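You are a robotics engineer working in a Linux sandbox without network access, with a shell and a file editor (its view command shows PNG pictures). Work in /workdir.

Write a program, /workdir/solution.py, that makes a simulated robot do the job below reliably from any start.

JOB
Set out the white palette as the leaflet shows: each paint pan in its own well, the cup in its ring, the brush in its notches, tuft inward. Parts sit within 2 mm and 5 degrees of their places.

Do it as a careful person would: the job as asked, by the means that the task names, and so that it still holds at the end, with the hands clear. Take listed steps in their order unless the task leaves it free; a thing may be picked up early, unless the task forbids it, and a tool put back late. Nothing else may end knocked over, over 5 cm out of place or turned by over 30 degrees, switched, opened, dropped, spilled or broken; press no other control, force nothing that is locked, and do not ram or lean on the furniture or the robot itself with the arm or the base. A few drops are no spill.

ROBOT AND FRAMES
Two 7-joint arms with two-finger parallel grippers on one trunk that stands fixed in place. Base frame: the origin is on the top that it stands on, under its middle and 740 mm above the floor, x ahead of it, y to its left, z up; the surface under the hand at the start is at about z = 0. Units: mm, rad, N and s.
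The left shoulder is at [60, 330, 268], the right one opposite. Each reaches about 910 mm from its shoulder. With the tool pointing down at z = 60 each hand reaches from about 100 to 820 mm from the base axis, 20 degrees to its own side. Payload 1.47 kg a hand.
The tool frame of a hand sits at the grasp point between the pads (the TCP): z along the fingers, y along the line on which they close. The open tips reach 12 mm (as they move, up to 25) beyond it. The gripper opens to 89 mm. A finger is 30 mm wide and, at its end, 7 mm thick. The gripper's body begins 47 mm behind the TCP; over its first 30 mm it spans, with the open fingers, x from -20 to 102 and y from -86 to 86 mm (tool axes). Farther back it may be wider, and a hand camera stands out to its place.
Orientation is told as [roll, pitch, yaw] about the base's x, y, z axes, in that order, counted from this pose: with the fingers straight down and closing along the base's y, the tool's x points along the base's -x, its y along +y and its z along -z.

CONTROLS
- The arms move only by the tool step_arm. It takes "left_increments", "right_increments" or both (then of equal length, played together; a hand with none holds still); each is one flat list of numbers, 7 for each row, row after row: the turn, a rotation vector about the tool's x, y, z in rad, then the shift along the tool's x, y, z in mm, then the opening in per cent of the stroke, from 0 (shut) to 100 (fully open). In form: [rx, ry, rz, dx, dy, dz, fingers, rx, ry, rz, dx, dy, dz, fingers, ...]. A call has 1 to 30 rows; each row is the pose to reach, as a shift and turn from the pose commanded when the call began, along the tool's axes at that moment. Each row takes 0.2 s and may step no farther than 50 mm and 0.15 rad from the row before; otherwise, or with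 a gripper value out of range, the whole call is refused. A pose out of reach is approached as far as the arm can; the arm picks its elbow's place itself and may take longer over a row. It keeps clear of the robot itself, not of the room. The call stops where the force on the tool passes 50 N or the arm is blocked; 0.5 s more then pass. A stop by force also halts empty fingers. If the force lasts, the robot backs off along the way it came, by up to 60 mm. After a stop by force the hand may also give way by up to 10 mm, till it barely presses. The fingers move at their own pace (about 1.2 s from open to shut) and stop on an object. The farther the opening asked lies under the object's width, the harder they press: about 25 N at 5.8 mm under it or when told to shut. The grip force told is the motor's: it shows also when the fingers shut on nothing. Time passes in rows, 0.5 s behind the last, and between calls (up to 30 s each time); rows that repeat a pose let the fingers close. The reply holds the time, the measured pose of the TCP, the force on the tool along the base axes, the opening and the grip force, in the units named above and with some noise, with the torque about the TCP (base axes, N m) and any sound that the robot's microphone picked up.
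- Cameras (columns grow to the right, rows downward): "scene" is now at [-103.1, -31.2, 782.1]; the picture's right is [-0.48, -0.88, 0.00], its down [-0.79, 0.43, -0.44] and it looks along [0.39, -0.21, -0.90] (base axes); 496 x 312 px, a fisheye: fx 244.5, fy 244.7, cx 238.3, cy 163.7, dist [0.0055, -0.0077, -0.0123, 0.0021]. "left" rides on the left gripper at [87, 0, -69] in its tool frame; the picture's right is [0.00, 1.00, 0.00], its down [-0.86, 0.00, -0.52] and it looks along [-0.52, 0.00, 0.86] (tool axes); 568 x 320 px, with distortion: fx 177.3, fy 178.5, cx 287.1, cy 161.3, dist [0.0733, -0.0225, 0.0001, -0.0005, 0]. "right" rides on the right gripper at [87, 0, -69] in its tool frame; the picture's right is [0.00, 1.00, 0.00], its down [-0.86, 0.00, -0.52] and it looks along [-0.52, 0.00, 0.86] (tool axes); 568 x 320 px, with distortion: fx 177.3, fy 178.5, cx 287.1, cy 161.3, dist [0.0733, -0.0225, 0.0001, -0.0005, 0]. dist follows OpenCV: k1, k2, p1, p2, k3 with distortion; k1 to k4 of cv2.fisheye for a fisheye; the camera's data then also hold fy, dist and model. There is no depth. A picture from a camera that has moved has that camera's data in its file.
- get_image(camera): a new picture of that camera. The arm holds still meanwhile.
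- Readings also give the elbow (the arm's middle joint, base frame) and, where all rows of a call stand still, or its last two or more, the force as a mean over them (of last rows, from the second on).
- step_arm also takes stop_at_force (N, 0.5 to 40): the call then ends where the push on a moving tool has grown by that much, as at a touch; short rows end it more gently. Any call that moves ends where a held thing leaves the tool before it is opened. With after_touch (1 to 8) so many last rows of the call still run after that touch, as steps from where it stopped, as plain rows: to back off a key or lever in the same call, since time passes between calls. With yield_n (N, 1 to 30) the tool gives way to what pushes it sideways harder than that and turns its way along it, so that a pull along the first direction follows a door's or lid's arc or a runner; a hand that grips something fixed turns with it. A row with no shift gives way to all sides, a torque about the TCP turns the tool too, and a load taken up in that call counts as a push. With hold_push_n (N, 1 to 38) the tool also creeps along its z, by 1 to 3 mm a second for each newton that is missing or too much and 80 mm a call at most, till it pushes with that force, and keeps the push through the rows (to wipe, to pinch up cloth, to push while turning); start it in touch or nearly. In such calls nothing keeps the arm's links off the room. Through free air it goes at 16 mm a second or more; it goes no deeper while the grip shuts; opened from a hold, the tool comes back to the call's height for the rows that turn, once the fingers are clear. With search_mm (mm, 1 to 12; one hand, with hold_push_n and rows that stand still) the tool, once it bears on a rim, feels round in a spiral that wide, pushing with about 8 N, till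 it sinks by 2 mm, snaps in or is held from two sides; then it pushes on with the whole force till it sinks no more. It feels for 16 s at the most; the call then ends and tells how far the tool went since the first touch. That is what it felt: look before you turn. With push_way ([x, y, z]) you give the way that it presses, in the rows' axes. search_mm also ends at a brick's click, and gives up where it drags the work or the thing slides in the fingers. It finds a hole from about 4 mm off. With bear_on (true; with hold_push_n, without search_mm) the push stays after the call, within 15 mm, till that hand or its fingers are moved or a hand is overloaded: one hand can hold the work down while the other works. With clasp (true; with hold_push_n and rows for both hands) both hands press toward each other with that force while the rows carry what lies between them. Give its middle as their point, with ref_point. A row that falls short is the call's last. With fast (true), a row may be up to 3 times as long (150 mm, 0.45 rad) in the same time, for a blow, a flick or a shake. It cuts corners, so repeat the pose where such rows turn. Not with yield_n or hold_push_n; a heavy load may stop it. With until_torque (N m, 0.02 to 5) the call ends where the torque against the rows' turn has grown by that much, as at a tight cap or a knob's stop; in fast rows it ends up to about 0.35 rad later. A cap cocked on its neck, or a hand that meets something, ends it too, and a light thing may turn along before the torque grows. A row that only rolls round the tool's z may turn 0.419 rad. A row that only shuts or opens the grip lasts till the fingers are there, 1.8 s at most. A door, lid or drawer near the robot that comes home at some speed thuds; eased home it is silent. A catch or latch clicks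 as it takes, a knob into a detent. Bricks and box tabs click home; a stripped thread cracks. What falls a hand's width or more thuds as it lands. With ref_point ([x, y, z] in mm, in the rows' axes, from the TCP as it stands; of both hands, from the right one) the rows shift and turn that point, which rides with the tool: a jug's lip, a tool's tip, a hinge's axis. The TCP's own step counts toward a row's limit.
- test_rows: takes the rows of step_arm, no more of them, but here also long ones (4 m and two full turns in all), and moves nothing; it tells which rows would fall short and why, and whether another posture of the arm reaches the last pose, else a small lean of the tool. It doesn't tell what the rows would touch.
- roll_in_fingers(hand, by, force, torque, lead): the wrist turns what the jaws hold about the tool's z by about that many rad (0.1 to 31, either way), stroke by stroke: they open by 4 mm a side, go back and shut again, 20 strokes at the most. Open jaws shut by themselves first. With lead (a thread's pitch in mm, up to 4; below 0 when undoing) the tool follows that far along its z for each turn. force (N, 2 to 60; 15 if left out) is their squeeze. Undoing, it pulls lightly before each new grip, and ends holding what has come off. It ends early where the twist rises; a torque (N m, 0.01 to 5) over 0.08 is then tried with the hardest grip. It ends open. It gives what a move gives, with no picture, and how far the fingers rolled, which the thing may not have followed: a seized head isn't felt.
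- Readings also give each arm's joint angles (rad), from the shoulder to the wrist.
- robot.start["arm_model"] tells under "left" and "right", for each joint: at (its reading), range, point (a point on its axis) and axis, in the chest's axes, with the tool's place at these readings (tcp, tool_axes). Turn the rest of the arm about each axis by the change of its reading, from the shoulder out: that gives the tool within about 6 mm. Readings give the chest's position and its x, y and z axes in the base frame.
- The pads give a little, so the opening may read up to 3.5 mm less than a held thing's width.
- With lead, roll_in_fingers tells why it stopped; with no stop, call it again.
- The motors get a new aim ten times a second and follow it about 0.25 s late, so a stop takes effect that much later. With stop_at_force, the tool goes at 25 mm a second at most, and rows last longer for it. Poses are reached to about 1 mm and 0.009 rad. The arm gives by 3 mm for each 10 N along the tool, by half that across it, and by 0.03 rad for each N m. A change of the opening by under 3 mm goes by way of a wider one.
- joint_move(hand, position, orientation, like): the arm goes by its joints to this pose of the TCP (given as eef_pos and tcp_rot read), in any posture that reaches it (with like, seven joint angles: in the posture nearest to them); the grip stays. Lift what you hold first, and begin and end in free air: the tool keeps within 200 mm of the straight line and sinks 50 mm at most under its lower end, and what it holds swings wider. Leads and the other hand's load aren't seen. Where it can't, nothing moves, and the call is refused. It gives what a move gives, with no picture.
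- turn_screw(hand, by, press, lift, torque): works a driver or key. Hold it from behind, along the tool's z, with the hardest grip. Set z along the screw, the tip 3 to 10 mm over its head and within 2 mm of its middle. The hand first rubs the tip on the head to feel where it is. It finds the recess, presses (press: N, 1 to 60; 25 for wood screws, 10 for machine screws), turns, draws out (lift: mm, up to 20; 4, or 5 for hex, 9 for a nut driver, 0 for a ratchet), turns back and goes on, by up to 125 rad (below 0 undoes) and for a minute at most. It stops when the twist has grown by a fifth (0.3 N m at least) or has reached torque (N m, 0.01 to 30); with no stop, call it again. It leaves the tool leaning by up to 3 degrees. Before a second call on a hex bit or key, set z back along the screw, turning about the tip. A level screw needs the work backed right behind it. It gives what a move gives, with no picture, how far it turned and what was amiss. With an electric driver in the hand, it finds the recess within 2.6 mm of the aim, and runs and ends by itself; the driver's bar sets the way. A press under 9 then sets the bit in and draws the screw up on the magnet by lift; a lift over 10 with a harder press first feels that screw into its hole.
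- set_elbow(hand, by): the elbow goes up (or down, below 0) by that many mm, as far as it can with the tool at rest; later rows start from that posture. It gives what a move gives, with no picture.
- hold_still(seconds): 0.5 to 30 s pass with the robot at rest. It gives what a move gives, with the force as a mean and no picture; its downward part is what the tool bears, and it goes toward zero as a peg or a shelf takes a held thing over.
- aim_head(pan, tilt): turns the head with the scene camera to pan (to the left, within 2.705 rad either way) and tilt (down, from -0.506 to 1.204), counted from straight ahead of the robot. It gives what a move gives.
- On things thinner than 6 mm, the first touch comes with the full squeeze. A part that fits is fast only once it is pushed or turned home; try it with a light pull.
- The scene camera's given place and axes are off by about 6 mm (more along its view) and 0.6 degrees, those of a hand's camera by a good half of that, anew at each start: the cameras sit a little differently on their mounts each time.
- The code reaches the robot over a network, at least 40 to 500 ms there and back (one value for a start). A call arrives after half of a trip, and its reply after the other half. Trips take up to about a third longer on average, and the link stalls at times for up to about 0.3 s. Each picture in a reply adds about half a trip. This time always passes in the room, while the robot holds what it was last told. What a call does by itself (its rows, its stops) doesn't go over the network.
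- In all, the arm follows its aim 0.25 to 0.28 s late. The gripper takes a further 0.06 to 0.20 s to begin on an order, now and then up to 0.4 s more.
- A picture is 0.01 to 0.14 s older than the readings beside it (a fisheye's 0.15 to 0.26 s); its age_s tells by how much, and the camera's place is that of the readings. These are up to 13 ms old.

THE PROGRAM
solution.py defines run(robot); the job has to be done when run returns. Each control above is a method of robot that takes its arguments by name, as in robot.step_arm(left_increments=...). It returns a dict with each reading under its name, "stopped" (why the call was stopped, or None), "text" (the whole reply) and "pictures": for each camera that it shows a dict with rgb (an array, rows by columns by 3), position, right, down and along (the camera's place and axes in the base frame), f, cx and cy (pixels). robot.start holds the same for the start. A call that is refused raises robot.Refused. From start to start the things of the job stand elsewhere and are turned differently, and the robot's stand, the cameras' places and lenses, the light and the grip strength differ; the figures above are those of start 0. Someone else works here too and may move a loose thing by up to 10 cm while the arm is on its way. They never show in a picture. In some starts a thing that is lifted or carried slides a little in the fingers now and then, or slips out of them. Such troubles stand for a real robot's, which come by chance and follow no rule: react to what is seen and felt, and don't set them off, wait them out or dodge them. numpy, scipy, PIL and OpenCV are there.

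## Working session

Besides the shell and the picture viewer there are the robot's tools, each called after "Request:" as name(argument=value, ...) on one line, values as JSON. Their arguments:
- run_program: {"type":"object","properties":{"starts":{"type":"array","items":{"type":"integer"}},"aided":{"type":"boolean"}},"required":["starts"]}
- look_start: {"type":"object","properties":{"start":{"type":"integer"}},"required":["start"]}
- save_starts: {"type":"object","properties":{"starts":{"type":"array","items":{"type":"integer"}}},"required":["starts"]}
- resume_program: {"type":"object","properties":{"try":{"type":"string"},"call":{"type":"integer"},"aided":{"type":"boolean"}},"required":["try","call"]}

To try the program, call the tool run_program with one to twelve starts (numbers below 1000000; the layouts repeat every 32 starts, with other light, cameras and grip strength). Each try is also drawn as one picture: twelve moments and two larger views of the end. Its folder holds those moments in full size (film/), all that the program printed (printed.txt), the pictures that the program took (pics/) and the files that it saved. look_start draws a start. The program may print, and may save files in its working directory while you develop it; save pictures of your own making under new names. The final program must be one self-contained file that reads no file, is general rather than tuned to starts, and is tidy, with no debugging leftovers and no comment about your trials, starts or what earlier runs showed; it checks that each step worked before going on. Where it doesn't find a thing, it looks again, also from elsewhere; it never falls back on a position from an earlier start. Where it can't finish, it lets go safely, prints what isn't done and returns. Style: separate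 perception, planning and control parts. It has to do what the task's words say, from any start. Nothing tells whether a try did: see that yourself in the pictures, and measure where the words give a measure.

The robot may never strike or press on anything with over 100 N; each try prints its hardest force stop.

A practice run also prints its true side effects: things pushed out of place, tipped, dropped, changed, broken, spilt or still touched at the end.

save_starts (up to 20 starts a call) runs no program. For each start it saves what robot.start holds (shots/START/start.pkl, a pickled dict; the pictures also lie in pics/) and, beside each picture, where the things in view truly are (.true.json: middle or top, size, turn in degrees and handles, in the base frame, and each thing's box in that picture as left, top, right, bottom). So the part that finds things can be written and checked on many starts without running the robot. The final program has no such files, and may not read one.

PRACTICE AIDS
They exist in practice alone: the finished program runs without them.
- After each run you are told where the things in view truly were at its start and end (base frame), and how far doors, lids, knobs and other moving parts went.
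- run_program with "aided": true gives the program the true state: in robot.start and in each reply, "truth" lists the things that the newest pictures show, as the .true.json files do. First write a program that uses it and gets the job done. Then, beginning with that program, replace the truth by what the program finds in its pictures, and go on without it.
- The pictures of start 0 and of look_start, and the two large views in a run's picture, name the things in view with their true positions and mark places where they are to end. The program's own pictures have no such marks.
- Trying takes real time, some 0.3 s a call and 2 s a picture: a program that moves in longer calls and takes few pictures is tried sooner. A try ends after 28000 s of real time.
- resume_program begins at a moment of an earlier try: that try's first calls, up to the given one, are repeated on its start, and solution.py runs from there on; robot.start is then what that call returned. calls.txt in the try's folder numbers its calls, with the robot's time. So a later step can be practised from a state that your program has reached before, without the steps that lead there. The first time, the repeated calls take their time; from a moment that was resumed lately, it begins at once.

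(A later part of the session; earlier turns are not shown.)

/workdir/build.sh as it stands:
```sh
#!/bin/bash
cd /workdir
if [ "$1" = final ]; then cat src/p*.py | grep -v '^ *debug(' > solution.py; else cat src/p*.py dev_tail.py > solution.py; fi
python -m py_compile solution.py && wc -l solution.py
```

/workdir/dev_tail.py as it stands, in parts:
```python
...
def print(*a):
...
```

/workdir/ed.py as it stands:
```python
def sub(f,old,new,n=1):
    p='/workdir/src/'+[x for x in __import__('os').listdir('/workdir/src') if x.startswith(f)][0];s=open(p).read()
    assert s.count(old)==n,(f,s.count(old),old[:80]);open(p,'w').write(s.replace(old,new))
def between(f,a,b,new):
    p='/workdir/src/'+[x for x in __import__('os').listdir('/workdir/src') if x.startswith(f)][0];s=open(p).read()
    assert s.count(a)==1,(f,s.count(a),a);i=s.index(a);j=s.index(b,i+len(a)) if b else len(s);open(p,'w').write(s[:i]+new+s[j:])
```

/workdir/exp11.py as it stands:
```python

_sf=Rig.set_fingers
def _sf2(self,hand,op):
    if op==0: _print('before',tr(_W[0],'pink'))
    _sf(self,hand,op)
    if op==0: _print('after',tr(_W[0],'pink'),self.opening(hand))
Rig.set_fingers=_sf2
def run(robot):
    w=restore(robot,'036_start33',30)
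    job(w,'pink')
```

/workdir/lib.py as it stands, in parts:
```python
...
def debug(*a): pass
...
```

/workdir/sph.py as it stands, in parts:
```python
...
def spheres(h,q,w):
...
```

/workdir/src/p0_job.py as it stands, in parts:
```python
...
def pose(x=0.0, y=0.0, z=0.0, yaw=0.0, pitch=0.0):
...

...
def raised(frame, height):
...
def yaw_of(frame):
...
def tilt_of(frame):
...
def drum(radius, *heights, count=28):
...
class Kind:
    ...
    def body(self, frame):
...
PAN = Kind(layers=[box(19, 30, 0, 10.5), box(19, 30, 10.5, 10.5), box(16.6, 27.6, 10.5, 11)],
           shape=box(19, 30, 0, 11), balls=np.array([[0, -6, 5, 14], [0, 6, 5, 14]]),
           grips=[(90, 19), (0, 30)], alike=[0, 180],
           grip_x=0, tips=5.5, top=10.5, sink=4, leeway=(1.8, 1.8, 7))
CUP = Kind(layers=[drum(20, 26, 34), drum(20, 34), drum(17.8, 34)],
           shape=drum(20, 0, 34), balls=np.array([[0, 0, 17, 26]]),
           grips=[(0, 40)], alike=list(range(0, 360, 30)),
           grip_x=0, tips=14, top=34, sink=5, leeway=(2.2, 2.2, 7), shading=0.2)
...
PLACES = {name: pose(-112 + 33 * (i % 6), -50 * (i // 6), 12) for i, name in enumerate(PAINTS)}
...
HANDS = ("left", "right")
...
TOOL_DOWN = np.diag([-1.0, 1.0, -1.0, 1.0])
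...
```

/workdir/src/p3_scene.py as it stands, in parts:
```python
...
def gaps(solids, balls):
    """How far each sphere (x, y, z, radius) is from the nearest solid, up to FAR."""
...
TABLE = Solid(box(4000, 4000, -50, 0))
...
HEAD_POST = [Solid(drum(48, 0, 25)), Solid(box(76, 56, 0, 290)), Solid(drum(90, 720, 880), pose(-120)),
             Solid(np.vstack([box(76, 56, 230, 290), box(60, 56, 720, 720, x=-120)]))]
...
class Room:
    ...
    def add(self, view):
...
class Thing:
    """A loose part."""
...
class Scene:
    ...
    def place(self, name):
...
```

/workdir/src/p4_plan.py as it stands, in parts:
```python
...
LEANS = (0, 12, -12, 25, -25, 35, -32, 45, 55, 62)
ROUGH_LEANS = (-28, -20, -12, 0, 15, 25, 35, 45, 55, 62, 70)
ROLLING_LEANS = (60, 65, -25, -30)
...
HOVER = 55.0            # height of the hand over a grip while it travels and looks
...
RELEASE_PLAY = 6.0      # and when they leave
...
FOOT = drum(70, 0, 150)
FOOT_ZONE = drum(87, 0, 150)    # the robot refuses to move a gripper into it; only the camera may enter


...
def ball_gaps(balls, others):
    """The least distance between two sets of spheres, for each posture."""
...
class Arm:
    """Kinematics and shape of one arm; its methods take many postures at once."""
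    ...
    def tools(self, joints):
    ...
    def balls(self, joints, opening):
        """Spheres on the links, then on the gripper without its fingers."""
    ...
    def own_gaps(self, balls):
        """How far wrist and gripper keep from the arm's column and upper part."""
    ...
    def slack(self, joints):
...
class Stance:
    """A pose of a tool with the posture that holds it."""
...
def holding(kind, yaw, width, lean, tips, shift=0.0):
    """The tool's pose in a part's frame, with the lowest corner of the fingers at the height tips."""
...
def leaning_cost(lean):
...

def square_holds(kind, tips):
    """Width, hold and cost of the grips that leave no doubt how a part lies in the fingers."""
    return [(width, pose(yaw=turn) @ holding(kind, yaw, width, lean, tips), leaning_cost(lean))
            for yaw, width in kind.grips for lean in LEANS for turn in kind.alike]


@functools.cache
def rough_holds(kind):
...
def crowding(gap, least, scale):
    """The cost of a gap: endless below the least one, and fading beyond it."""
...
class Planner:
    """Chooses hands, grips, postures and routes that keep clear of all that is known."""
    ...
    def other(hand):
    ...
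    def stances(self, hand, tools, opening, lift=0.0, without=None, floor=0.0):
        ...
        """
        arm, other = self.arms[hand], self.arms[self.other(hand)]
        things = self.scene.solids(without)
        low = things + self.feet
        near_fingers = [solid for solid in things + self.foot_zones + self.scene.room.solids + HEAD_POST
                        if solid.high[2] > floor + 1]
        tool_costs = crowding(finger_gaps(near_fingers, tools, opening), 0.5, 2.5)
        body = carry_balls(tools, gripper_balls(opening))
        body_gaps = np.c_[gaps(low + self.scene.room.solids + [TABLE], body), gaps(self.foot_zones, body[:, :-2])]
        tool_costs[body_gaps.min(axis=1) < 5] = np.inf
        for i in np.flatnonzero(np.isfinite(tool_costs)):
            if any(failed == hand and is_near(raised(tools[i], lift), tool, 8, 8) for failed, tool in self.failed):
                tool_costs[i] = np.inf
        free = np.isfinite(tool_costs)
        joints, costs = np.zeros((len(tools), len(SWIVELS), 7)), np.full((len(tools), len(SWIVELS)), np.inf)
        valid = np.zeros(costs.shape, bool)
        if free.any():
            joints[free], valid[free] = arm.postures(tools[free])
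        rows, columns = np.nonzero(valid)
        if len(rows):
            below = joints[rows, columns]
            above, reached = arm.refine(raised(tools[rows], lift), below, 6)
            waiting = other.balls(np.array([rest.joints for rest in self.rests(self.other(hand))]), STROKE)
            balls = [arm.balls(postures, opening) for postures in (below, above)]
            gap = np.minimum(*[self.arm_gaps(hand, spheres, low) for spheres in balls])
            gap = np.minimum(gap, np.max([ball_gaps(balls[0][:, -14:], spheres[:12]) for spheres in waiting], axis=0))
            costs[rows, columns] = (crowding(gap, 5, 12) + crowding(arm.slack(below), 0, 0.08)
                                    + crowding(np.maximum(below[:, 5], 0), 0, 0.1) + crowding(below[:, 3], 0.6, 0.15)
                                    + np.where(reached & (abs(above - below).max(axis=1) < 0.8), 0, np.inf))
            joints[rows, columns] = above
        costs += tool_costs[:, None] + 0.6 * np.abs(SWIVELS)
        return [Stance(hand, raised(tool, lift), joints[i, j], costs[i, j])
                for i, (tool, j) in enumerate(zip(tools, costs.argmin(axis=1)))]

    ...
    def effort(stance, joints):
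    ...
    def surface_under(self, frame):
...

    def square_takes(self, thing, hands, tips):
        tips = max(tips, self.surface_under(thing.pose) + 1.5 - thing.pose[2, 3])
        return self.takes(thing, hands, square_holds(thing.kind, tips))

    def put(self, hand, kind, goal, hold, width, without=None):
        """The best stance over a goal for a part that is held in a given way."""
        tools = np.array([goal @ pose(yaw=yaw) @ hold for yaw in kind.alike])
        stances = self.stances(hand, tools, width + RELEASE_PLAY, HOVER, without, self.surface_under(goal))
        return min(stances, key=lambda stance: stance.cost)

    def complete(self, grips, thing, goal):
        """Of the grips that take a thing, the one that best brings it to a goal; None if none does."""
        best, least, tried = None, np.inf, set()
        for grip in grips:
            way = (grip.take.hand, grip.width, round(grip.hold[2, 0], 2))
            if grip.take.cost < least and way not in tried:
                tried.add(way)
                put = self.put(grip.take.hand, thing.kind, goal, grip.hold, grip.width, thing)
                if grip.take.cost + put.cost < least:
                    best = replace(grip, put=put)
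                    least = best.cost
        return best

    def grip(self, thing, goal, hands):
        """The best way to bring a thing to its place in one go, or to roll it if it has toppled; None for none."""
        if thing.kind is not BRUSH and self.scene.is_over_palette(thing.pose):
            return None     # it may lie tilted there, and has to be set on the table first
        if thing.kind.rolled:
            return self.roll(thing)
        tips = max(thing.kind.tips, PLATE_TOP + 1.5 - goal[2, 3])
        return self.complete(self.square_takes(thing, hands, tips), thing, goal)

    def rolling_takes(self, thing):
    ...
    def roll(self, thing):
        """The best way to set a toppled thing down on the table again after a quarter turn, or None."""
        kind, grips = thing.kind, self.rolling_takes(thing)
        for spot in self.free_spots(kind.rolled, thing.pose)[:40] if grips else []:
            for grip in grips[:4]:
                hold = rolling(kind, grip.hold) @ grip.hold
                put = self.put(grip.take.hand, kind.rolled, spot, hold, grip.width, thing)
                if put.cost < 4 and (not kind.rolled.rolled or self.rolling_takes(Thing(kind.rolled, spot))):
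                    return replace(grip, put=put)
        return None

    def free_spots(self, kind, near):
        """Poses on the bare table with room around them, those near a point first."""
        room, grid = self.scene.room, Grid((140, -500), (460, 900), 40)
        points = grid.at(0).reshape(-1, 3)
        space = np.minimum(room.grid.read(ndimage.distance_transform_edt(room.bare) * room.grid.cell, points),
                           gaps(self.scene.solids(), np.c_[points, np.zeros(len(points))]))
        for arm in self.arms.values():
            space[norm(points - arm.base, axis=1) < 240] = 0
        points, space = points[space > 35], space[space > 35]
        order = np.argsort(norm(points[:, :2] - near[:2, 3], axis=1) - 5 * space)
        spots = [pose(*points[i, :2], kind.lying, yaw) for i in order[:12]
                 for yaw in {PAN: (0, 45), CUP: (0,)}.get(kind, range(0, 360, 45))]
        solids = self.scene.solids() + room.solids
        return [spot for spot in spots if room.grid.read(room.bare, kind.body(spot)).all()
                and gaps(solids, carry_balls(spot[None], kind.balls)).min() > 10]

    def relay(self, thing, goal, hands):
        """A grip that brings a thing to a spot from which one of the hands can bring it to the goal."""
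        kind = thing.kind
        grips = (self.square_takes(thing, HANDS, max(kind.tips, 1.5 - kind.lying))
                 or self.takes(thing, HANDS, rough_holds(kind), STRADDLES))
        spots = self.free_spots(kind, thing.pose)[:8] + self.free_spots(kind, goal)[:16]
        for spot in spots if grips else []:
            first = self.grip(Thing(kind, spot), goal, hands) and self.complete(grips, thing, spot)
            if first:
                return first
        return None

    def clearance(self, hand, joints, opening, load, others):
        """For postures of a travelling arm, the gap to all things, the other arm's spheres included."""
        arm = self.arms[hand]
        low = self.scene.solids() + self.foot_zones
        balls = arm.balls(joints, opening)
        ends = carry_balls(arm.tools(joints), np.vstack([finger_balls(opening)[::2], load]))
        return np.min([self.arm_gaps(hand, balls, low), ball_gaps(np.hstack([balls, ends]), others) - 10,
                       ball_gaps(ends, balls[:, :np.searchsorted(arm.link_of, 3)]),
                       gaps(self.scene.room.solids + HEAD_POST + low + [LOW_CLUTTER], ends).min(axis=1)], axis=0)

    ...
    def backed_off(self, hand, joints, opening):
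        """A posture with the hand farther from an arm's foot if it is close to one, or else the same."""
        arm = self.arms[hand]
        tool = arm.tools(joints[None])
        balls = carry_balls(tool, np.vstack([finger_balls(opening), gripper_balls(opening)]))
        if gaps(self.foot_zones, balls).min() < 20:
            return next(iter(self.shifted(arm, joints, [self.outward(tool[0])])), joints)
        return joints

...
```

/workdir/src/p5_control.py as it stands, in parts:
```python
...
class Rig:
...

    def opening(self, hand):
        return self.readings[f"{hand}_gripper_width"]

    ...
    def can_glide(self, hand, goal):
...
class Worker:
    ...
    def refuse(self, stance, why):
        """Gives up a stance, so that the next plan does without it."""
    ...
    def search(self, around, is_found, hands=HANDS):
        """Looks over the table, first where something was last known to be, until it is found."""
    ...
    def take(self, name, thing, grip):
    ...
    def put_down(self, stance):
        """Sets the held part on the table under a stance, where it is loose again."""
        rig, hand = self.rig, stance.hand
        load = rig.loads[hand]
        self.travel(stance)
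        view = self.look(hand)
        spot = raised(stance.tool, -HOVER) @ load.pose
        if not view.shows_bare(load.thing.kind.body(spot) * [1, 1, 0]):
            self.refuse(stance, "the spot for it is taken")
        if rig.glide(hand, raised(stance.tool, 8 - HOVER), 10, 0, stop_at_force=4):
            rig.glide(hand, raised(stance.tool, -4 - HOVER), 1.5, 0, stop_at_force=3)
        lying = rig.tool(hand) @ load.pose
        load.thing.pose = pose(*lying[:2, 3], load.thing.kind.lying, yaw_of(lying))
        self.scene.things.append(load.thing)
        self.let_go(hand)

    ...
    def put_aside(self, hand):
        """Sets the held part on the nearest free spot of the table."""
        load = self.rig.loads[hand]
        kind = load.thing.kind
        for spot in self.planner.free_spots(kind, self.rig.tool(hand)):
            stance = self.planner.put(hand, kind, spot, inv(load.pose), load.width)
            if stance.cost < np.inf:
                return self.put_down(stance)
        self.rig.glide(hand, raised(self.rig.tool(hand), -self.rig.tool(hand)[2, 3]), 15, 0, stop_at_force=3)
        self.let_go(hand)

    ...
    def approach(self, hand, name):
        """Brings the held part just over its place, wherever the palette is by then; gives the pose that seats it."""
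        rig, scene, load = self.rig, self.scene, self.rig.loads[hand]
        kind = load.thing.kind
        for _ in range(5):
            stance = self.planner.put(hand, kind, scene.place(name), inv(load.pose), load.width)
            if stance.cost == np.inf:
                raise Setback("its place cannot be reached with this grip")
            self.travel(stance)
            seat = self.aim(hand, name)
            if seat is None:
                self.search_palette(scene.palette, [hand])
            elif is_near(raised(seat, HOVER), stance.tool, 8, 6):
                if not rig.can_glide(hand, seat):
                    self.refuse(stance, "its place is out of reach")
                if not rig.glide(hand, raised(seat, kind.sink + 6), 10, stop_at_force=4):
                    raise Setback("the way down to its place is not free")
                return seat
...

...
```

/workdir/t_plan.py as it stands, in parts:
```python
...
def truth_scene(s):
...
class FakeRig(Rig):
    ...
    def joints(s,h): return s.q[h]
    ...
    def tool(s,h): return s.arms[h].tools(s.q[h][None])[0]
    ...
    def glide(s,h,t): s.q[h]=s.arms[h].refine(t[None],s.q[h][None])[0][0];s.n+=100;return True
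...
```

```bash
cd /workdir; cat > t61.py <<'EOF'
from lib import *
import re
d=pickle.load(open('shots/1/start.pkl','rb'));A={h:Arm(h,d) for h in HANDS}
def rep(h,q):
    a=A[h];b=a.balls(np.array([q]),44)[0];k=np.searchsorted(a.link_of,2)
    g=gaps(HEAD_POST,b[k:]);o=A[Planner.other(h)]
    col=np.array([(*(o.base+[0,0,z]),55) for z in (40,85,130,175,220,268)])
    c=(cdist(b[:,:3],col[:,:3])-b[:,3:]-55).min(axis=1)
    return f"post {g.min():.0f} ball{g.argmin()+k} {b[g.argmin()+k,:3].round()} col {c.min():.0f} ball{c.argmin()} own {a.own_gaps(b[None])[0]:.0f}"
seen=set()
for f in sorted(glob.glob('runs/0[3-4][0-9]_*/debug.txt')):
    if int(f[5:8])<36: continue
    for l in open(f):
        m=re.search(r'REFUSED joint_move.*\[(.*?)\] (\[.*\])',l)
        if m:
            p=np.array(m[1].split(),float);q=eval(m[2])
            if (f,m[2]) in seen: continue
            seen.add((f,m[2]))
            h=min(HANDS,key=lambda h:norm(A[h].tools(np.array([q]))[0,:3,3]-p))
            print(f[5:16],l.split(']')[0],h[0],p.round(),rep(h,q))
print('accepted')
R=[]
for f in sorted(glob.glob('runs/0[3-4][0-9]_*/moves.txt')):
    if int(f[5:8])<36: continue
    for l in open(f):
        m=re.search(r'joint_move (\w+).* q(\[.*?\])',l)
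        if m: r=rep(m[1],eval(m[2]));R.append((float(r.split()[1]),float(r.split('col ')[1].split()[0]),f[5:16],r))
for r in sorted(R)[:12]: print(r[2:])
print()
for r in sorted(R,key=lambda r:r[1])[:8]: print(r[2:])
EOF
python t61.py
```

```text
036_start40 [c52 p20 r [248. 441. 212.] post 76 ball10 [155. -86. 409.] col 71 ball24 own 362
036_start40 [c225 p47 l [288. 387.  98.] post 80 ball6 [ 76. 270. 268.] col 487 ball6 own 182
039_start33 [c22 p2 r [176. 265. 226.] post 60 ball10 [  84. -134.  490.] col 31 ball24 own 350
039_start33 [c25 p2 r [171. 263. 214.] post 71 ball10 [  92. -142.  496.] col 39 ball24 own 346
039_start33 [c26 p2 r [169. 263. 209.] post 77 ball10 [  95. -147.  500.] col 41 ball24 own 343
040_start33 [c24 p7 r [ 217. -117.   90.] post 80 ball6 [  18. -285.  268.] col 187 ball19 own 199
040_start33 [c27 p7 r [242. 180.  82.] post 32 ball16 [ 67.  92. 273.] col 52 ball20 own 322
040_start33 [c32 p7 r [259. 134.  74.] post 34 ball17 [ 58. 102. 236.] col 58 ball19 own 321
040_start33 [c43 p8 r [249. 150.  44.] post 32 ball14 [109.  33. 402.] col 51 ball19 own 316
040_start33 [c44 p8 r [250. 156.  53.] post -20 ball14 [ 59.  38. 387.] col 36 ball19 own 318
040_start33 [c45 p8 r [248. 165.  64.] post -44 ball13 [ 21.   4. 426.] col 43 ball19 own 318
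040_start33 [c46 p8 r [246. 172.  72.] post -54 ball13 [ 11.   3. 425.] col 46 ball19 own 318
040_start33 [c49 p8 r [249. 150.  44.] post 32 ball14 [109.  33. 402.] col 51 ball19 own 316
040_start33 [c50 p8 r [250. 156.  53.] post -20 ball14 [ 59.  38. 387.] col 36 ball19 own 318
040_start33 [c51 p8 r [248. 165.  64.] post -44 ball13 [ 21.   4. 426.] col 43 ball19 own 318
040_start33 [c52 p8 r [246. 172.  72.] post -54 ball13 [ 11.   3. 425.] col 46 ball19 own 318
040_start33 [c55 p8 r [249. 150.  44.] post 32 ball14 [109.  33. 402.] col 51 ball19 own 316
040_start33 [c56 p8 r [250. 156.  53.] post -20 ball14 [ 59.  38. 387.] col 36 ball19 own 318
040_start33 [c57 p8 r [248. 165.  64.] post -44 ball13 [ 21.   4. 426.] col 43 ball19 own 318
040_start33 [c58 p8 r [246. 172.  72.] post -54 ball13 [ 11.   3. 425.] col 46 ball19 own 318
040_start33 [c61 p8 r [414.  -6. 170.] post 80 ball6 [  -1. -318.  268.] col 239 ball19 own 310
040_start33 [c151 p39 r [239. 180.  77.] post 31 ball15 [ 90.  81. 308.] col 49 ball20 own 324
040_start33 [c152 p39 r [271.  90. 104.] post 22 ball16 [ 74.  77. 293.] col 69 ball19 own 316
accepted
('040_start33', 'post 15 ball14 [ 99.  39. 366.] col 65 ball19 own 320')
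('037_start33', 'post 15 ball18 [ 95.   7. 299.] col 69 ball28 own 233')
('036_start42', 'post 17 ball19 [100.  33. 331.] col 250 ball26 own 130')
('036_start36', 'post 18 ball28 [ 51.   0. 447.] col 298 ball28 own 217')
('036_start40', 'post 19 ball10 [105. -61. 387.] col 46 ball17 own 354')
('036_start36', 'post 19 ball28 [ 53.  -1. 448.] col 299 ball28 own 217')
('040_start33', 'post 20 ball17 [ 72.  81. 277.] col 82 ball19 own 311')
('036_start42', 'post 20 ball22 [ 54. -61. 119.] col 284 ball28 own 29')
('040_start33', 'post 21 ball15 [ 82.  76. 311.] col 63 ball19 own 321')
('040_start33', 'post 22 ball17 [ 64.  87. 263.] col 75 ball19 own 314')
('040_start33', 'post 22 ball28 [ 56.   8. 447.] col 292 ball28 own 219')
('040_start33', 'post 23 ball17 [ 86.  71. 306.] col 98 ball19 own 306')

('037_start33', 'post 80 ball6 [   2. -309.  268.] col 9 ball28 own 324')
('036_start33', 'post 80 ball6 [   2. -308.  268.] col 21 ball28 own 332')
('036_start33', 'post 80 ball6 [   2. -308.  268.] col 22 ball28 own 332')
('036_start33', 'post 80 ball6 [   2. -307.  268.] col 22 ball28 own 332')
('036_start33', 'post 80 ball6 [   2. -307.  268.] col 28 ball28 own 330')
('036_start36', 'post 78 ball10 [142. 103. 442.] col 30 ball26 own 353')
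('036_start40', 'post 80 ball6 [   7. -298.  268.] col 32 ball17 own 364')
('036_start33', 'post 80 ball6 [   2. -307.  268.] col 36 ball28 own 326')
```

```bash
cd /workdir; cat > t62.py <<'EOF'
from lib import *
import re
d=pickle.load(open('shots/1/start.pkl','rb'));A={h:Arm(h,d) for h in HANDS}
def rep(h,q,qo):
    b=A[h].balls(np.array([q]),44)[0][:-2];o=A[Planner.other(h)].balls(np.array([qo]),44)[0][:-2]
    c=(cdist(b[:,:3],o[:,:3])-b[:,3:]-o[:,3]);i,j=np.unravel_index(c.argmin(),c.shape)
    return round(c.min()),int(i),int(j)
R=[];seen=set()
for f in sorted(glob.glob('runs/0[2-4][0-9]_*/debug.txt')):
    mv=f.replace('debug','moves')
    if not os.path.exists(mv): continue
    Q={};hist={}
    for l in open(mv):
        m=re.search(r'\[c(\d+) .*(joint_move|step_arm) (\w+).* q(\[.*?\])',l)
        if m:
            Q[m[3]]=eval(m[4]);hist[int(m[1])]=dict(Q)
            if len(Q)==2: R.append((rep(m[3],Q[m[3]],Q[Planner.other(m[3])]),f[5:16],m[1],m[2],m[3]))
    for l in open(f):
        m=re.search(r'\[c(\d+) .*REFUSED joint_move.*\[(.*?)\] (\[.*\])',l)
        if m and (f,m[3]) not in seen:
            seen.add((f,m[3]));p=np.array(m[2].split(),float);q=eval(m[3]);ks=[k for k in hist if k<int(m[1])]
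            h=min(HANDS,key=lambda h:norm(A[h].tools(np.array([q]))[0,:3,3]-p))
            if ks and len(hist[max(ks)])==2: print(f[5:16],m[1],h[0],p.round(),rep(h,q,hist[max(ks)][Planner.other(h)]),'from',rep(h,hist[max(ks)][h],hist[max(ks)][Planner.other(h)]),q[5])
print('accepted')
for r in sorted(R)[:40:2]: print(r)
print(A['left'].range)
EOF
python t62.py | cut -c1-110
```

```text
020_start9/ 11 l [178. 247.  79.] (260, 19, 6) from (394, 17, 6) 1.23
024_start7/ 69 l [199. 316. 111.] (424, 6, 6) from (377, 10, 7) 1.33
024_start7/ 72 l [143. 229. 101.] (401, 23, 6) from (423, 6, 6) 1.31
024_start7/ 348 r [ 89. 161.  98.] (16, 21, 6) from (123, 20, 6) 0.82
024_start7/ 353 r [102. 146.  92.] (27, 19, 7) from (37, 19, 7) 0.82
025_start9/ 30 r [162. 325.  83.] (62, 22, 1) from (149, 24, 26) 1.59
028_start14 324 r [121. 169.  85.] (13, 20, 6) from (339, 19, 26) 0.74
028_start34 439 l [324. 460.  81.] (433, 7, 6) from (441, 6, 6) 0.37
029_start6/ 57 r [198. 100.  89.] (180, 17, 25) from (155, 19, 25) 1.6
030_start13 57 r [109. 241. 226.] (2, 19, 26) from (69, 26, 26) 0.61
030_start13 62 r [110. 228. 242.] (5, 20, 26) from (13, 20, 26) 0.65
030_start13 68 r [124. 256. 226.] (8, 19, 27) from (27, 22, 6) 1.04
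030_start13 73 r [122. 254. 228.] (10, 19, 27) from (13, 19, 27) 0.98
030_start13 171 r [  71. -429.  226.] (322, 10, 7) from (428, 7, 6) 1.82
036_start40 52 r [248. 441. 212.] (38, 15, 26) from (51, 17, 5) 0.86
036_start40 225 l [288. 387.  98.] (423, 6, 6) from (423, 17, 6) 1.19
039_start33 22 r [176. 265. 226.] (6, 27, 6) from (47, 26, 6) 1.38
039_start33 25 r [171. 263. 214.] (14, 27, 6) from (22, 27, 6) 1.3
039_start33 26 r [169. 263. 209.] (16, 27, 6) from (22, 27, 6) 1.27
040_start33 24 r [ 217. -117.   90.] (126, 19, 6) from (215, 26, 6) 1.62
040_start33 27 r [242. 180.  82.] (26, 18, 6) from (125, 19, 6) 1.66
040_start33 32 r [259. 134.  74.] (27, 18, 6) from (36, 19, 6) 1.64
040_start33 43 r [249. 150.  44.] (-13, 19, 6) from (36, 18, 6) 0.88
040_start33 44 r [250. 156.  53.] (-4, 19, 6) from (36, 18, 6) 0.92
040_start33 45 r [248. 165.  64.] (17, 19, 6) from (36, 18, 6) 0.94
040_start33 46 r [246. 172.  72.] (23, 19, 6) from (36, 18, 6) 0.95
040_start33 49 r [249. 150.  44.] (-13, 19, 6) from (36, 18, 6) 0.88
040_start33 50 r [250. 156.  53.] (-4, 19, 6) from (36, 18, 6) 0.92
040_start33 51 r [248. 165.  64.] (17, 19, 6) from (36, 18, 6) 0.94
040_start33 52 r [246. 172.  72.] (23, 19, 6) from (36, 18, 6) 0.95
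040_start33 55 r [249. 150.  44.] (-13, 19, 6) from (36, 18, 6) 0.88
040_start33 56 r [250. 156.  53.] (-4, 19, 6) from (36, 18, 6) 0.92
040_start33 57 r [248. 165.  64.] (17, 19, 6) from (36, 18, 6) 0.94
040_start33 58 r [246. 172.  72.] (23, 19, 6) from (36, 18, 6) 0.95
040_start33 61 r [414.  -6. 170.] (178, 19, 6) from (36, 18, 6) 1.16
040_start33 151 r [239. 180.  77.] (28, 18, 6) from (39, 19, 6) 1.73
040_start33 152 r [271.  90. 104.] (36, 19, 6) from (39, 19, 6) 1.66
accepted
((5, 17, 6), '024_start10', '77', 'step_arm', 'right')
((6, 26, 19), '039_start33', '37', 'joint_move', 'left')
((7, 17, 6), '036_start42', '130', 'step_arm', 'right')
((8, 17, 6), '036_start42', '128', 'step_arm', 'right')
((9, 17, 6), '036_start42', '318', 'step_arm', 'right')
((10, 17, 6), '024_start10', '76', 'step_arm', 'right')
((10, 17, 6), '036_start42', '319', 'step_arm', 'right')
((10, 17, 6), '036_start42', '328', 'step_arm', 'right')
((11, 17, 6), '028_start0/', '211', 'step_arm', 'left')
((11, 17, 6), '028_start6/', '581', 'step_arm', 'right')
((11, 17, 6), '036_start42', '287', 'step_arm', 'right')
((11, 17, 6), '036_start42', '307', 'step_arm', 'right')
((11, 17, 6), '036_start42', '312', 'step_arm', 'right')
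((11, 17, 6), '036_start42', '316', 'step_arm', 'right')
((11, 17, 6), '036_start42', '330', 'step_arm', 'right')
((11, 19, 27), '030_start13', '75', 'step_arm', 'right')
((12, 17, 6), '036_start42', '289', 'step_arm', 'right')
((12, 17, 6), '036_start42', '299', 'step_arm', 'right')
((12, 17, 6), '036_start42', '301', 'step_arm', 'right')
((12, 17, 6), '036_start42', '303', 'step_arm', 'right')
[[-3.05  3.05]
 [-2.02  2.06]
 [-3.05  3.05]
 [-0.05  3.16]
 [-3.05  3.05]
 [-1.66  3.11]
 [-3.05  3.05]]
```

```bash
cd /workdir; cat > e16.py <<'EOF'
from ed import *
sub('p4','''            gap = np.minimum(gap, np.max([ball_gaps(balls[0][:, -14:], spheres[:12]) for spheres in waiting], axis=0))
            costs[rows, columns] = (crowding(gap, 5, 12) + crowding(arm.slack(below), 0, 0.08)
''','''            between = np.max([ball_gaps(balls[0][:, -14:], spheres[:12]) for spheres in waiting], axis=0)
            costs[rows, columns] = (crowding(gap, 5, 12) + crowding(between, 5, 22)
                                    + crowding(arm.slack(below), 0, 0.08)
''')
between('p4','''    def put(self, hand''','''    def complete(''','''    def put(self, start, kind, goal, hold, width, without=None):
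        """The best stance over a goal, from a stance in which a hand holds a part in a given way."""
        tools = np.array([goal @ pose(yaw=yaw) @ hold for yaw in kind.alike])
        stances = self.stances(start.hand, tools, width + RELEASE_PLAY, HOVER, without, self.surface_under(goal))
        return min(stances, key=lambda stance: stance.cost + self.effort(stance, start.joints))

''')
sub('p4','self.put(grip.take.hand, thing.kind,','self.put(grip.take, thing.kind,')
sub('p4','self.put(grip.take.hand, kind.rolled,','self.put(grip.take, kind.rolled,')
sub('p4','''        spots = [pose(*points[i, :2], kind.lying, yaw) for i in order[:12]
                 for yaw in {PAN: (0, 45), CUP: (0,)}.get(kind, range(0, 360, 45))]
''','''        spots = [pose(*points[i, :2], kind.lying, yaw_of(near) + turn) for i in order[:12]
                 for turn in {PAN: (0, 60, -60), CUP: (0,)}.get(kind, range(0, 360, 45))]
''')
between('p4','''        spots = self.free_spots(kind, thing.pose)[:8]''','''    def clearance(''','''        spots = self.free_spots(kind, thing.pose)[:12] + self.free_spots(kind, goal)[:24] if grips else []
        ways = (self.grip(Thing(kind, spot), goal, hands) and self.complete(grips, thing, spot) for spot in spots)
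        return min(itertools.islice(filter(None, ways), 6), default=None,
                   key=lambda way: way.cost + 3 * self.effort(way.put, way.take.joints))

''')
sub('p5','''    def opening(self, hand):''','''    def stance(self, hand):
        return Stance(hand, self.tool(hand), self.joints(hand))

    def opening(self, hand):''')
sub('p5','self.planner.put(hand, kind, spot,','self.planner.put(self.rig.stance(hand), kind, spot,')
sub('p5','self.planner.put(hand, kind, scene.place(name),','self.planner.put(rig.stance(hand), kind, scene.place(name),')
sub('p5','''        if rig.glide(hand, raised(stance.tool, 8 - HOVER), 10, 0, stop_at_force=4):
            rig.glide(hand, raised(stance.tool, -4 - HOVER), 1.5, 0, stop_at_force=3)
        lying = rig.tool(hand) @ load.pose
''','''        if not rig.can_glide(hand, raised(stance.tool, -HOVER)):
            self.refuse(stance, "the spot for it is out of reach")
        if rig.glide(hand, raised(stance.tool, 8 - HOVER), 10, 0, stop_at_force=4):
            rig.glide(hand, raised(stance.tool, -4 - HOVER), 1.5, 0, stop_at_force=3)
        lying = rig.tool(hand) @ load.pose
        if lying[2, 3] > spot[2, 3] + 10:
            self.refuse(stance, "it did not get down to the table")
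''')
EOF
python e16.py; grep -n "\.put(" src/*.py exp*.py | cut -c1-150; (OMP_NUM_THREADS=1 python t_plan.py 0 1 2 3 4 5 6 7 > /tmp/a.txt & OMP_NUM_THREADS=1 python t_plan.py 8 9 10 11 12 13 14 15 > /tmp/b.txt; wait); cat /tmp/a.txt /tmp/b.txt
```

```text
src/p4_plan.py:387:                put = self.put(grip.take, thing.kind, goal, grip.hold, grip.width, thing)
src/p4_plan.py:419:                put = self.put(grip.take, kind.rolled, spot, hold, grip.width, thing)
src/p5_control.py:430:            stance = self.planner.put(self.rig.stance(hand), kind, spot, inv(load.pose), load.width)
src/p5_control.py:449:            stance = self.planner.put(rig.stance(hand), kind, scene.place(name), inv(load.pose), load.width)
exp4.py:38:            st=P.put(hand,PAN,sc.place(name),holding(PAN,yaw,wd,lean,5.5),wd)
0 | ['l', 'r'] | 13 | 10 | s | 258
1 | ['l', 'r'] | 14 | 12 | s | 462 | pink RELAY [140. 286.] l w30 l62 c10.9+1.2
2 | ['l'] | 14 | 12 | s | 264 | yellow  [355. 580.] l w30 l35 c3.2+1.3 | orange  [338. 812.] l w30 l25 c3.1+1.0 | red  [115. 217.] l w30 l25 c4.5+0.7 | beige  [473. 743.] l w19 l62 c9.7+4.4 | brush RELAY [416. 248.] r w9 l25 c3.6+0.2
3 | ['l', 'r'] | 13 | 10 | s | 66
4 | ['l', 'r'] | 14 | 15 | s | 466 | yellow RELAY [151. 287.] r w35 l20 c10.0+0.5 | red  [420.  31.] r w30 l0 c5.8+0.4
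5 | ['l', 'r'] | 14 | 17 | s | 464 | red RELAY [ 147. -265.] l w31 l12 c7.3+0.2 | cup  [ 38. 205.] l w40 l25 c4.6+0.2
6 | ['l', 'r'] | 14 | 13 | s | 269 | brown  [467. 369.] l w30 l25 c4.2+0.6
7 | ['l', 'r'] | 14 | 25 | s | 283 | yellow  [174. 418.] l w19 l35 c4.0+1.5 | teal NONE [ 107. -193.] | green  [268. -27.] l w30 l25 c3.4+1.2 | beige  [402. 297.] r w30 l0 c1.9+3.4
8 | ['l'] | 14 | 6 | s | 252 | green  [181. 314.] l w19 l25 c4.7+1.4
9 | ['l', 'r'] | 14 | 8 | s | 474 | orange  [213. 370.] l w30 l35 c3.4+0.9 | red  [ 149. -256.] l w30 l62 c7.3+2.0
10 | ['l', 'r'] | 11 | 11 | s | 474 | beige  [ 90. 189.] r w19 l12 c2.8+1.3
11 | ['l'] | 14 | 6 | s | 256 | purple  [198. 356.] l w30 l25 c5.5+0.6 | green  [124. 416.] l w30 l62 c10.0+1.6
12 | ['l', 'r'] | 13 | 11 | s | 73
13 | ['l', 'r'] | 13 | 8 | s | 67 | teal  [ 470. -250.] r w30 l12 c6.2+0.5
14 | ['l', 'r'] | 13 | 9 | s | 268
15 | ['l', 'r'] | 14 | 16 | s | 275 | brown RELAY [157. 301.] r w30 l20 c7.9+0.1 | cup  [502. 285.] l w40 l12 c6.3+0.2
```

```bash
cd /workdir; cat > t63.py <<'EOF'
from t_plan import *
d,sc,N=truth_scene(7);P=Planner(d,sc)
for n in list(PLACES)[:6]: sc.things.remove(N[n]);sc.seated.add(n)
th=N['teal'];print(th.pose[:2,3],yaw_of(th.pose),sc.palette[:2,3],yaw_of(sc.palette),sc.place('teal')[:2,3],sc.room.back,sc.room.left)
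G=P.square_takes(th,HANDS,5.5);print([(g.take.hand,g.width,round(tilt_of(g.take.tool@TOOL_DOWN)),round(g.take.cost,1)) for g in G][:8])
for h in HANDS:
    H=square_holds(PAN,5.5);o=[]
    for w in (19,30):
        hs=[x for x in H if x[0]==w]
        st=P.stances(h,np.array([sc.place('teal')@x[1] for x in hs]),w+6,HOVER,th,16)
        o+=[(w,round(tilt_of(s.tool@TOOL_DOWN)),round(s.cost,1)) for s in st if s.cost<np.inf]
    print(h,o)
print(len(P.free_spots(PAN,th.pose)),len(P.free_spots(PAN,sc.place('teal'))))
print([s[:2,3] for s in P.free_spots(PAN,th.pose)[:12:3]],[s[:2,3] for s in P.free_spots(PAN,sc.place('teal'))[:24:3]])
EOF
python t63.py; mkdir -p /tmp/old && cp -r src_bak6 /tmp/old/src && cp lib.py t_plan.py /tmp/old/ && ln -sfn /workdir/shots /tmp/old/shots && cd /tmp/old && python t_plan.py 7
```

```text
[ 107. -193.] 114.00000000000001 [140. 116.] -89.00000000000001 [ 88.05 227.11] 715 670
[('left', 19, 12, np.float64(2.5)), ('left', 30, 12, np.float64(3.6)), ('left', 19, 25, np.float64(3.6)), ('left', 19, 25, np.float64(3.6)), ('left', 19, 35, np.float64(3.7)), ('left', 19, 12, np.float64(3.8)), ('right', 19, 35, np.float64(3.9)), ('right', 19, 25, np.float64(4.0))]
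left []
right []
36 36
[array([ 140., -100.]), array([ 180., -100.]), array([ 220., -140.]), array([ 220., -100.])] [array([300., 140.]), array([300., 180.]), array([340., 140.]), array([300., 100.]), array([ 140., -100.]), array([ 180., -100.]), array([260., 180.]), array([380., 420.])]
7 | ['l', 'r'] | 14 | 11 | s | 292 | yellow  [174. 418.] l w19 l35 c4.4+2.5 | teal  [ 107. -193.] r w30 l25 c4.7+1.6 | green  [268. -27.] l w30 l25 c3.4+1.2
```

```bash
cd /workdir; cat > e17.py <<'EOF'
from ed import *
sub('p4','''FOOT_ZONE = drum(87, 0, 150)    # the robot refuses to move a gripper into it; only the camera may enter
''','''FOOT_ZONE = np.vstack([drum(75, 0, 150), drum(71, 0, 150) + [15, 0, 0]])    # the robot keeps its fingers out of it
FOOT_MARGIN = 17.0      # and the gripper's body this far from the foot; only the camera may come nearer
''')
sub('p4','''        body_gaps = np.c_[gaps(low + self.scene.room.solids + [TABLE], body), gaps(self.foot_zones, body[:, :-2])]
''','''        body_gaps = np.c_[gaps(low + self.scene.room.solids + [TABLE], body),
                          gaps(self.feet, body[:, :-2]) - FOOT_MARGIN]
''')
sub('p4','''if gaps(self.foot_zones, balls).min() < 20:''','''if gaps(self.foot_zones, balls).min() < 24:''')
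between('p4','def square_holds(','@functools.cache','''def square_holds(kind, tips, shift=0.0):
    """Width, hold and cost of the grips that leave no doubt how a part lies in the fingers."""
    return [(width, pose(yaw=turn) @ holding(kind, yaw, width, lean, tips, shift), leaning_cost(lean) + shift / 2)
            for yaw, width in kind.grips for lean in LEANS for turn in kind.alike]


''')
sub('p4','''    def square_takes(self, thing, hands, tips):''','''    def square_takes(self, thing, hands, tips, shift=0.0):''')
sub('p4','''square_holds(thing.kind, tips))''','''square_holds(thing.kind, tips, shift))''')
sub('p4','''            way = (grip.take.hand, grip.width, round(grip.hold[2, 0], 2))
''','''            way = (grip.take.hand, grip.width, round(grip.hold[2, 0], 2),
                   round(yaw_of(grip.hold)) % (360 // len(thing.kind.alike)))
''')
sub('p4','''        return self.complete(self.square_takes(thing, hands, tips), thing, goal)
''','''        grips = (self.complete(self.square_takes(thing, hands, tips, shift), thing, goal) for shift in SHIFTS)
        return next(filter(None, grips), None)
''')
sub('p4','''ROUGH_LEANS =''','''SHIFTS = (0, 3, 6)      # by which the fingers may stay back from a part's middle where there is little room
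ROUGH_LEANS =''')
EOF
python e17.py; python t63.py | head -4;  (OMP_NUM_THREADS=1 python t_plan.py 0 1 2 3 4 5 6 7 > /tmp/a.txt & OMP_NUM_THREADS=1 python t_plan.py 8 9 10 11 12 13 14 15 > /tmp/b.txt; wait); cat /tmp/a.txt /tmp/b.txt
```

```text
[ 107. -193.] 114.00000000000001 [140. 116.] -89.00000000000001 [ 88.05 227.11] 715 670
[('left', 19, 12, np.float64(2.5)), ('left', 30, 12, np.float64(3.6)), ('left', 19, 25, np.float64(3.6)), ('left', 19, 25, np.float64(3.6)), ('left', 19, 35, np.float64(3.7)), ('left', 19, 12, np.float64(3.8)), ('right', 19, 35, np.float64(3.9)), ('right', 19, 25, np.float64(4.0))]
left [(30, 25, np.float64(3.2)), (30, 32, np.float64(2.1))]
right [(30, 25, np.float64(2.4))]
0 | ['l', 'r'] | 13 | 8 | s | 258
1 | ['l', 'r'] | 14 | 11 | s | 462 | pink RELAY [140. 286.] r w35 l20 c11.3+0.5
2 | ['l'] | 14 | 13 | s | 62 | yellow  [355. 580.] l w30 l35 c3.2+1.3 | orange  [338. 812.] l w30 l25 c3.1+1.0 | red  [115. 217.] l w30 l25 c4.5+0.7 | beige  [473. 743.] l w19 l62 c9.7+4.4 | brush RELAY [416. 248.] l w9 l25 c3.6+0.2
3 | ['l', 'r'] | 13 | 10 | s | 66
4 | ['l', 'r'] | 14 | 19 | s | 268 | yellow RELAY [151. 287.] r w35 l20 c9.2+0.5 | red  [420.  31.] r w30 l0 c5.8+0.4
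5 | ['l', 'r'] | 14 | 13 | s | 464 | red  [ 147. -265.] l w19 l62 c6.5+2.1 | cup  [ 38. 205.] l w40 l25 c4.5+0.2
6 | ['l', 'r'] | 14 | 13 | s | 269 | brown  [467. 369.] l w30 l25 c4.2+0.6
7 | ['l', 'r'] | 14 | 17 | s | 292 | yellow  [174. 418.] l w19 l35 c4.0+1.5 | teal  [ 107. -193.] r w30 l25 c4.7+2.4 | green  [268. -27.] l w30 l25 c3.4+1.2 | beige  [402. 297.] r w30 l0 c1.9+3.4
8 | ['l'] | 14 | 6 | s | 252 | green  [181. 314.] l w19 l25 c4.7+1.4
9 | ['l', 'r'] | 14 | 10 | s | 470 | orange  [213. 370.] l w30 l35 c3.4+0.9 | red  [ 149. -256.] l w30 l55 c6.2+1.8
10 | ['l', 'r'] | 11 | 12 | s | 275 | beige  [ 90. 189.] r w19 l12 c2.8+1.3
11 | ['l'] | 14 | 8 | s | 256 | purple  [198. 356.] l w30 l25 c5.5+0.6 | green  [124. 416.] l w30 l62 c6.3+1.6
12 | ['l', 'r'] | 13 | 12 | s | 173
13 | ['l', 'r'] | 13 | 10 | s | 67 | teal  [ 470. -250.] r w30 l12 c6.2+0.5
14 | ['l', 'r'] | 13 | 9 | s | 468
15 | ['l', 'r'] | 14 | 10 | s | 273 | brown  [157. 301.] r w30 l62 c7.8+2.2 | cup  [502. 285.] l w40 l12 c6.3+0.2
```

```bash
cd /workdir; ./build.sh; cat expbase.py exp11.py >> solution.py
```

```text
2397 solution.py
```

Request:
resume_program(try="036_start33", call=118, aided=true)

```text
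start 33: the program ran to its end; ended at 347 s after 56 calls; force stops 0; side effects: none; picture: runs/041_start33/film.png
truly, at the start (base frame, mm): watercolour palette middle [244.0, 27.0, 15.0], turned 179.0 degrees; yellow paint pan middle [140.0, 218.0, 6.0], turned -106.0 degrees; orange paint pan middle [259.0, 162.0, 6.0], turned 179.0 degrees; red paint pan middle [249.0, -226.0, 6.0], turned 147.0 degrees; pink paint pan middle [140.0, 286.0, 6.0], turned 168.0 degrees; purple paint pan middle [289.0, -127.0, 6.0], turned 9.0 degrees; blue paint pan middle [120.0, -203.0, 6.0], turned 121.0 degrees; teal paint pan middle [371.0, -266.0, 6.0], turned 135.0 degrees; green paint pan middle [193.0, -112.0, 6.0], turned -121.0 degrees; beige paint pan middle [257.0, 366.0, 6.0], turned 159.0 degrees; brown paint pan middle [240.0, 276.0, 6.0], turned -107.0 degrees; grey paint pan middle [363.0, 250.0, 6.0], turned -151.0 degrees; black paint pan middle [436.0, -188.0, 6.0], turned -129.0 degrees; small water cup middle [322.0, 382.0, 17.0], turned -94.0 degrees; watercolour brush middle [347.0, -149.0, 15.0], turned 0.0 degrees; palette leaflet middle [555.0, 69.0, 133.0], turned -79.0 degrees
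truly, at the end (base frame, mm): watercolour palette middle [244.0, 27.0, 15.0], turned 179.0 degrees; yellow paint pan middle [356.0, 25.0, 18.0], turned -1.0 degrees; orange paint pan middle [324.0, 26.0, 18.0], turned 179.0 degrees; red paint pan middle [290.0, 27.0, 18.0], turned 179.0 degrees; pink paint pan middle [257.0, 27.0, 18.0], turned 179.0 degrees; purple paint pan middle [289.0, -127.0, 6.0], turned 9.0 degrees; blue paint pan middle [120.0, -203.0, 6.0], turned 121.0 degrees; green paint pan middle [193.0, -112.0, 6.0], turned -121.0 degrees; beige paint pan middle [257.0, 366.0, 6.0], turned 159.0 degrees; brown paint pan middle [240.0, 276.0, 6.0], turned -107.0 degrees; grey paint pan middle [363.0, 250.0, 6.0], turned -151.0 degrees; small water cup middle [322.0, 382.0, 17.0], turned -94.0 degrees; watercolour brush middle [347.0, -149.0, 15.0], turned 0.0 degrees; brush rest middle [347.0, -163.0, 9.0], turned -90.0 degrees; palette leaflet middle [555.0, 69.0, 133.0], turned -79.0 degrees; easel mast middle [360.0, -380.0, 6.0], turned 0.0 degrees
before ([191.0, 274.0, 6.0], 168.0, 0)
after ([191.0, 274.0, 6.0], 168.0, 0) 0.0
before ([191.0, 274.0, 6.0], 168.0, 0)
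after ([191.0, 274.0, 6.0], 168.0, 0) 29.8
pink True call 53 p 17 ([257.0, 27.0, 18.0], 179.0, 0) {'pink: the fingers did not close on it': 1}
```

```bash
cd /workdir; ./build.sh
```

```text
2397 solution.py
```

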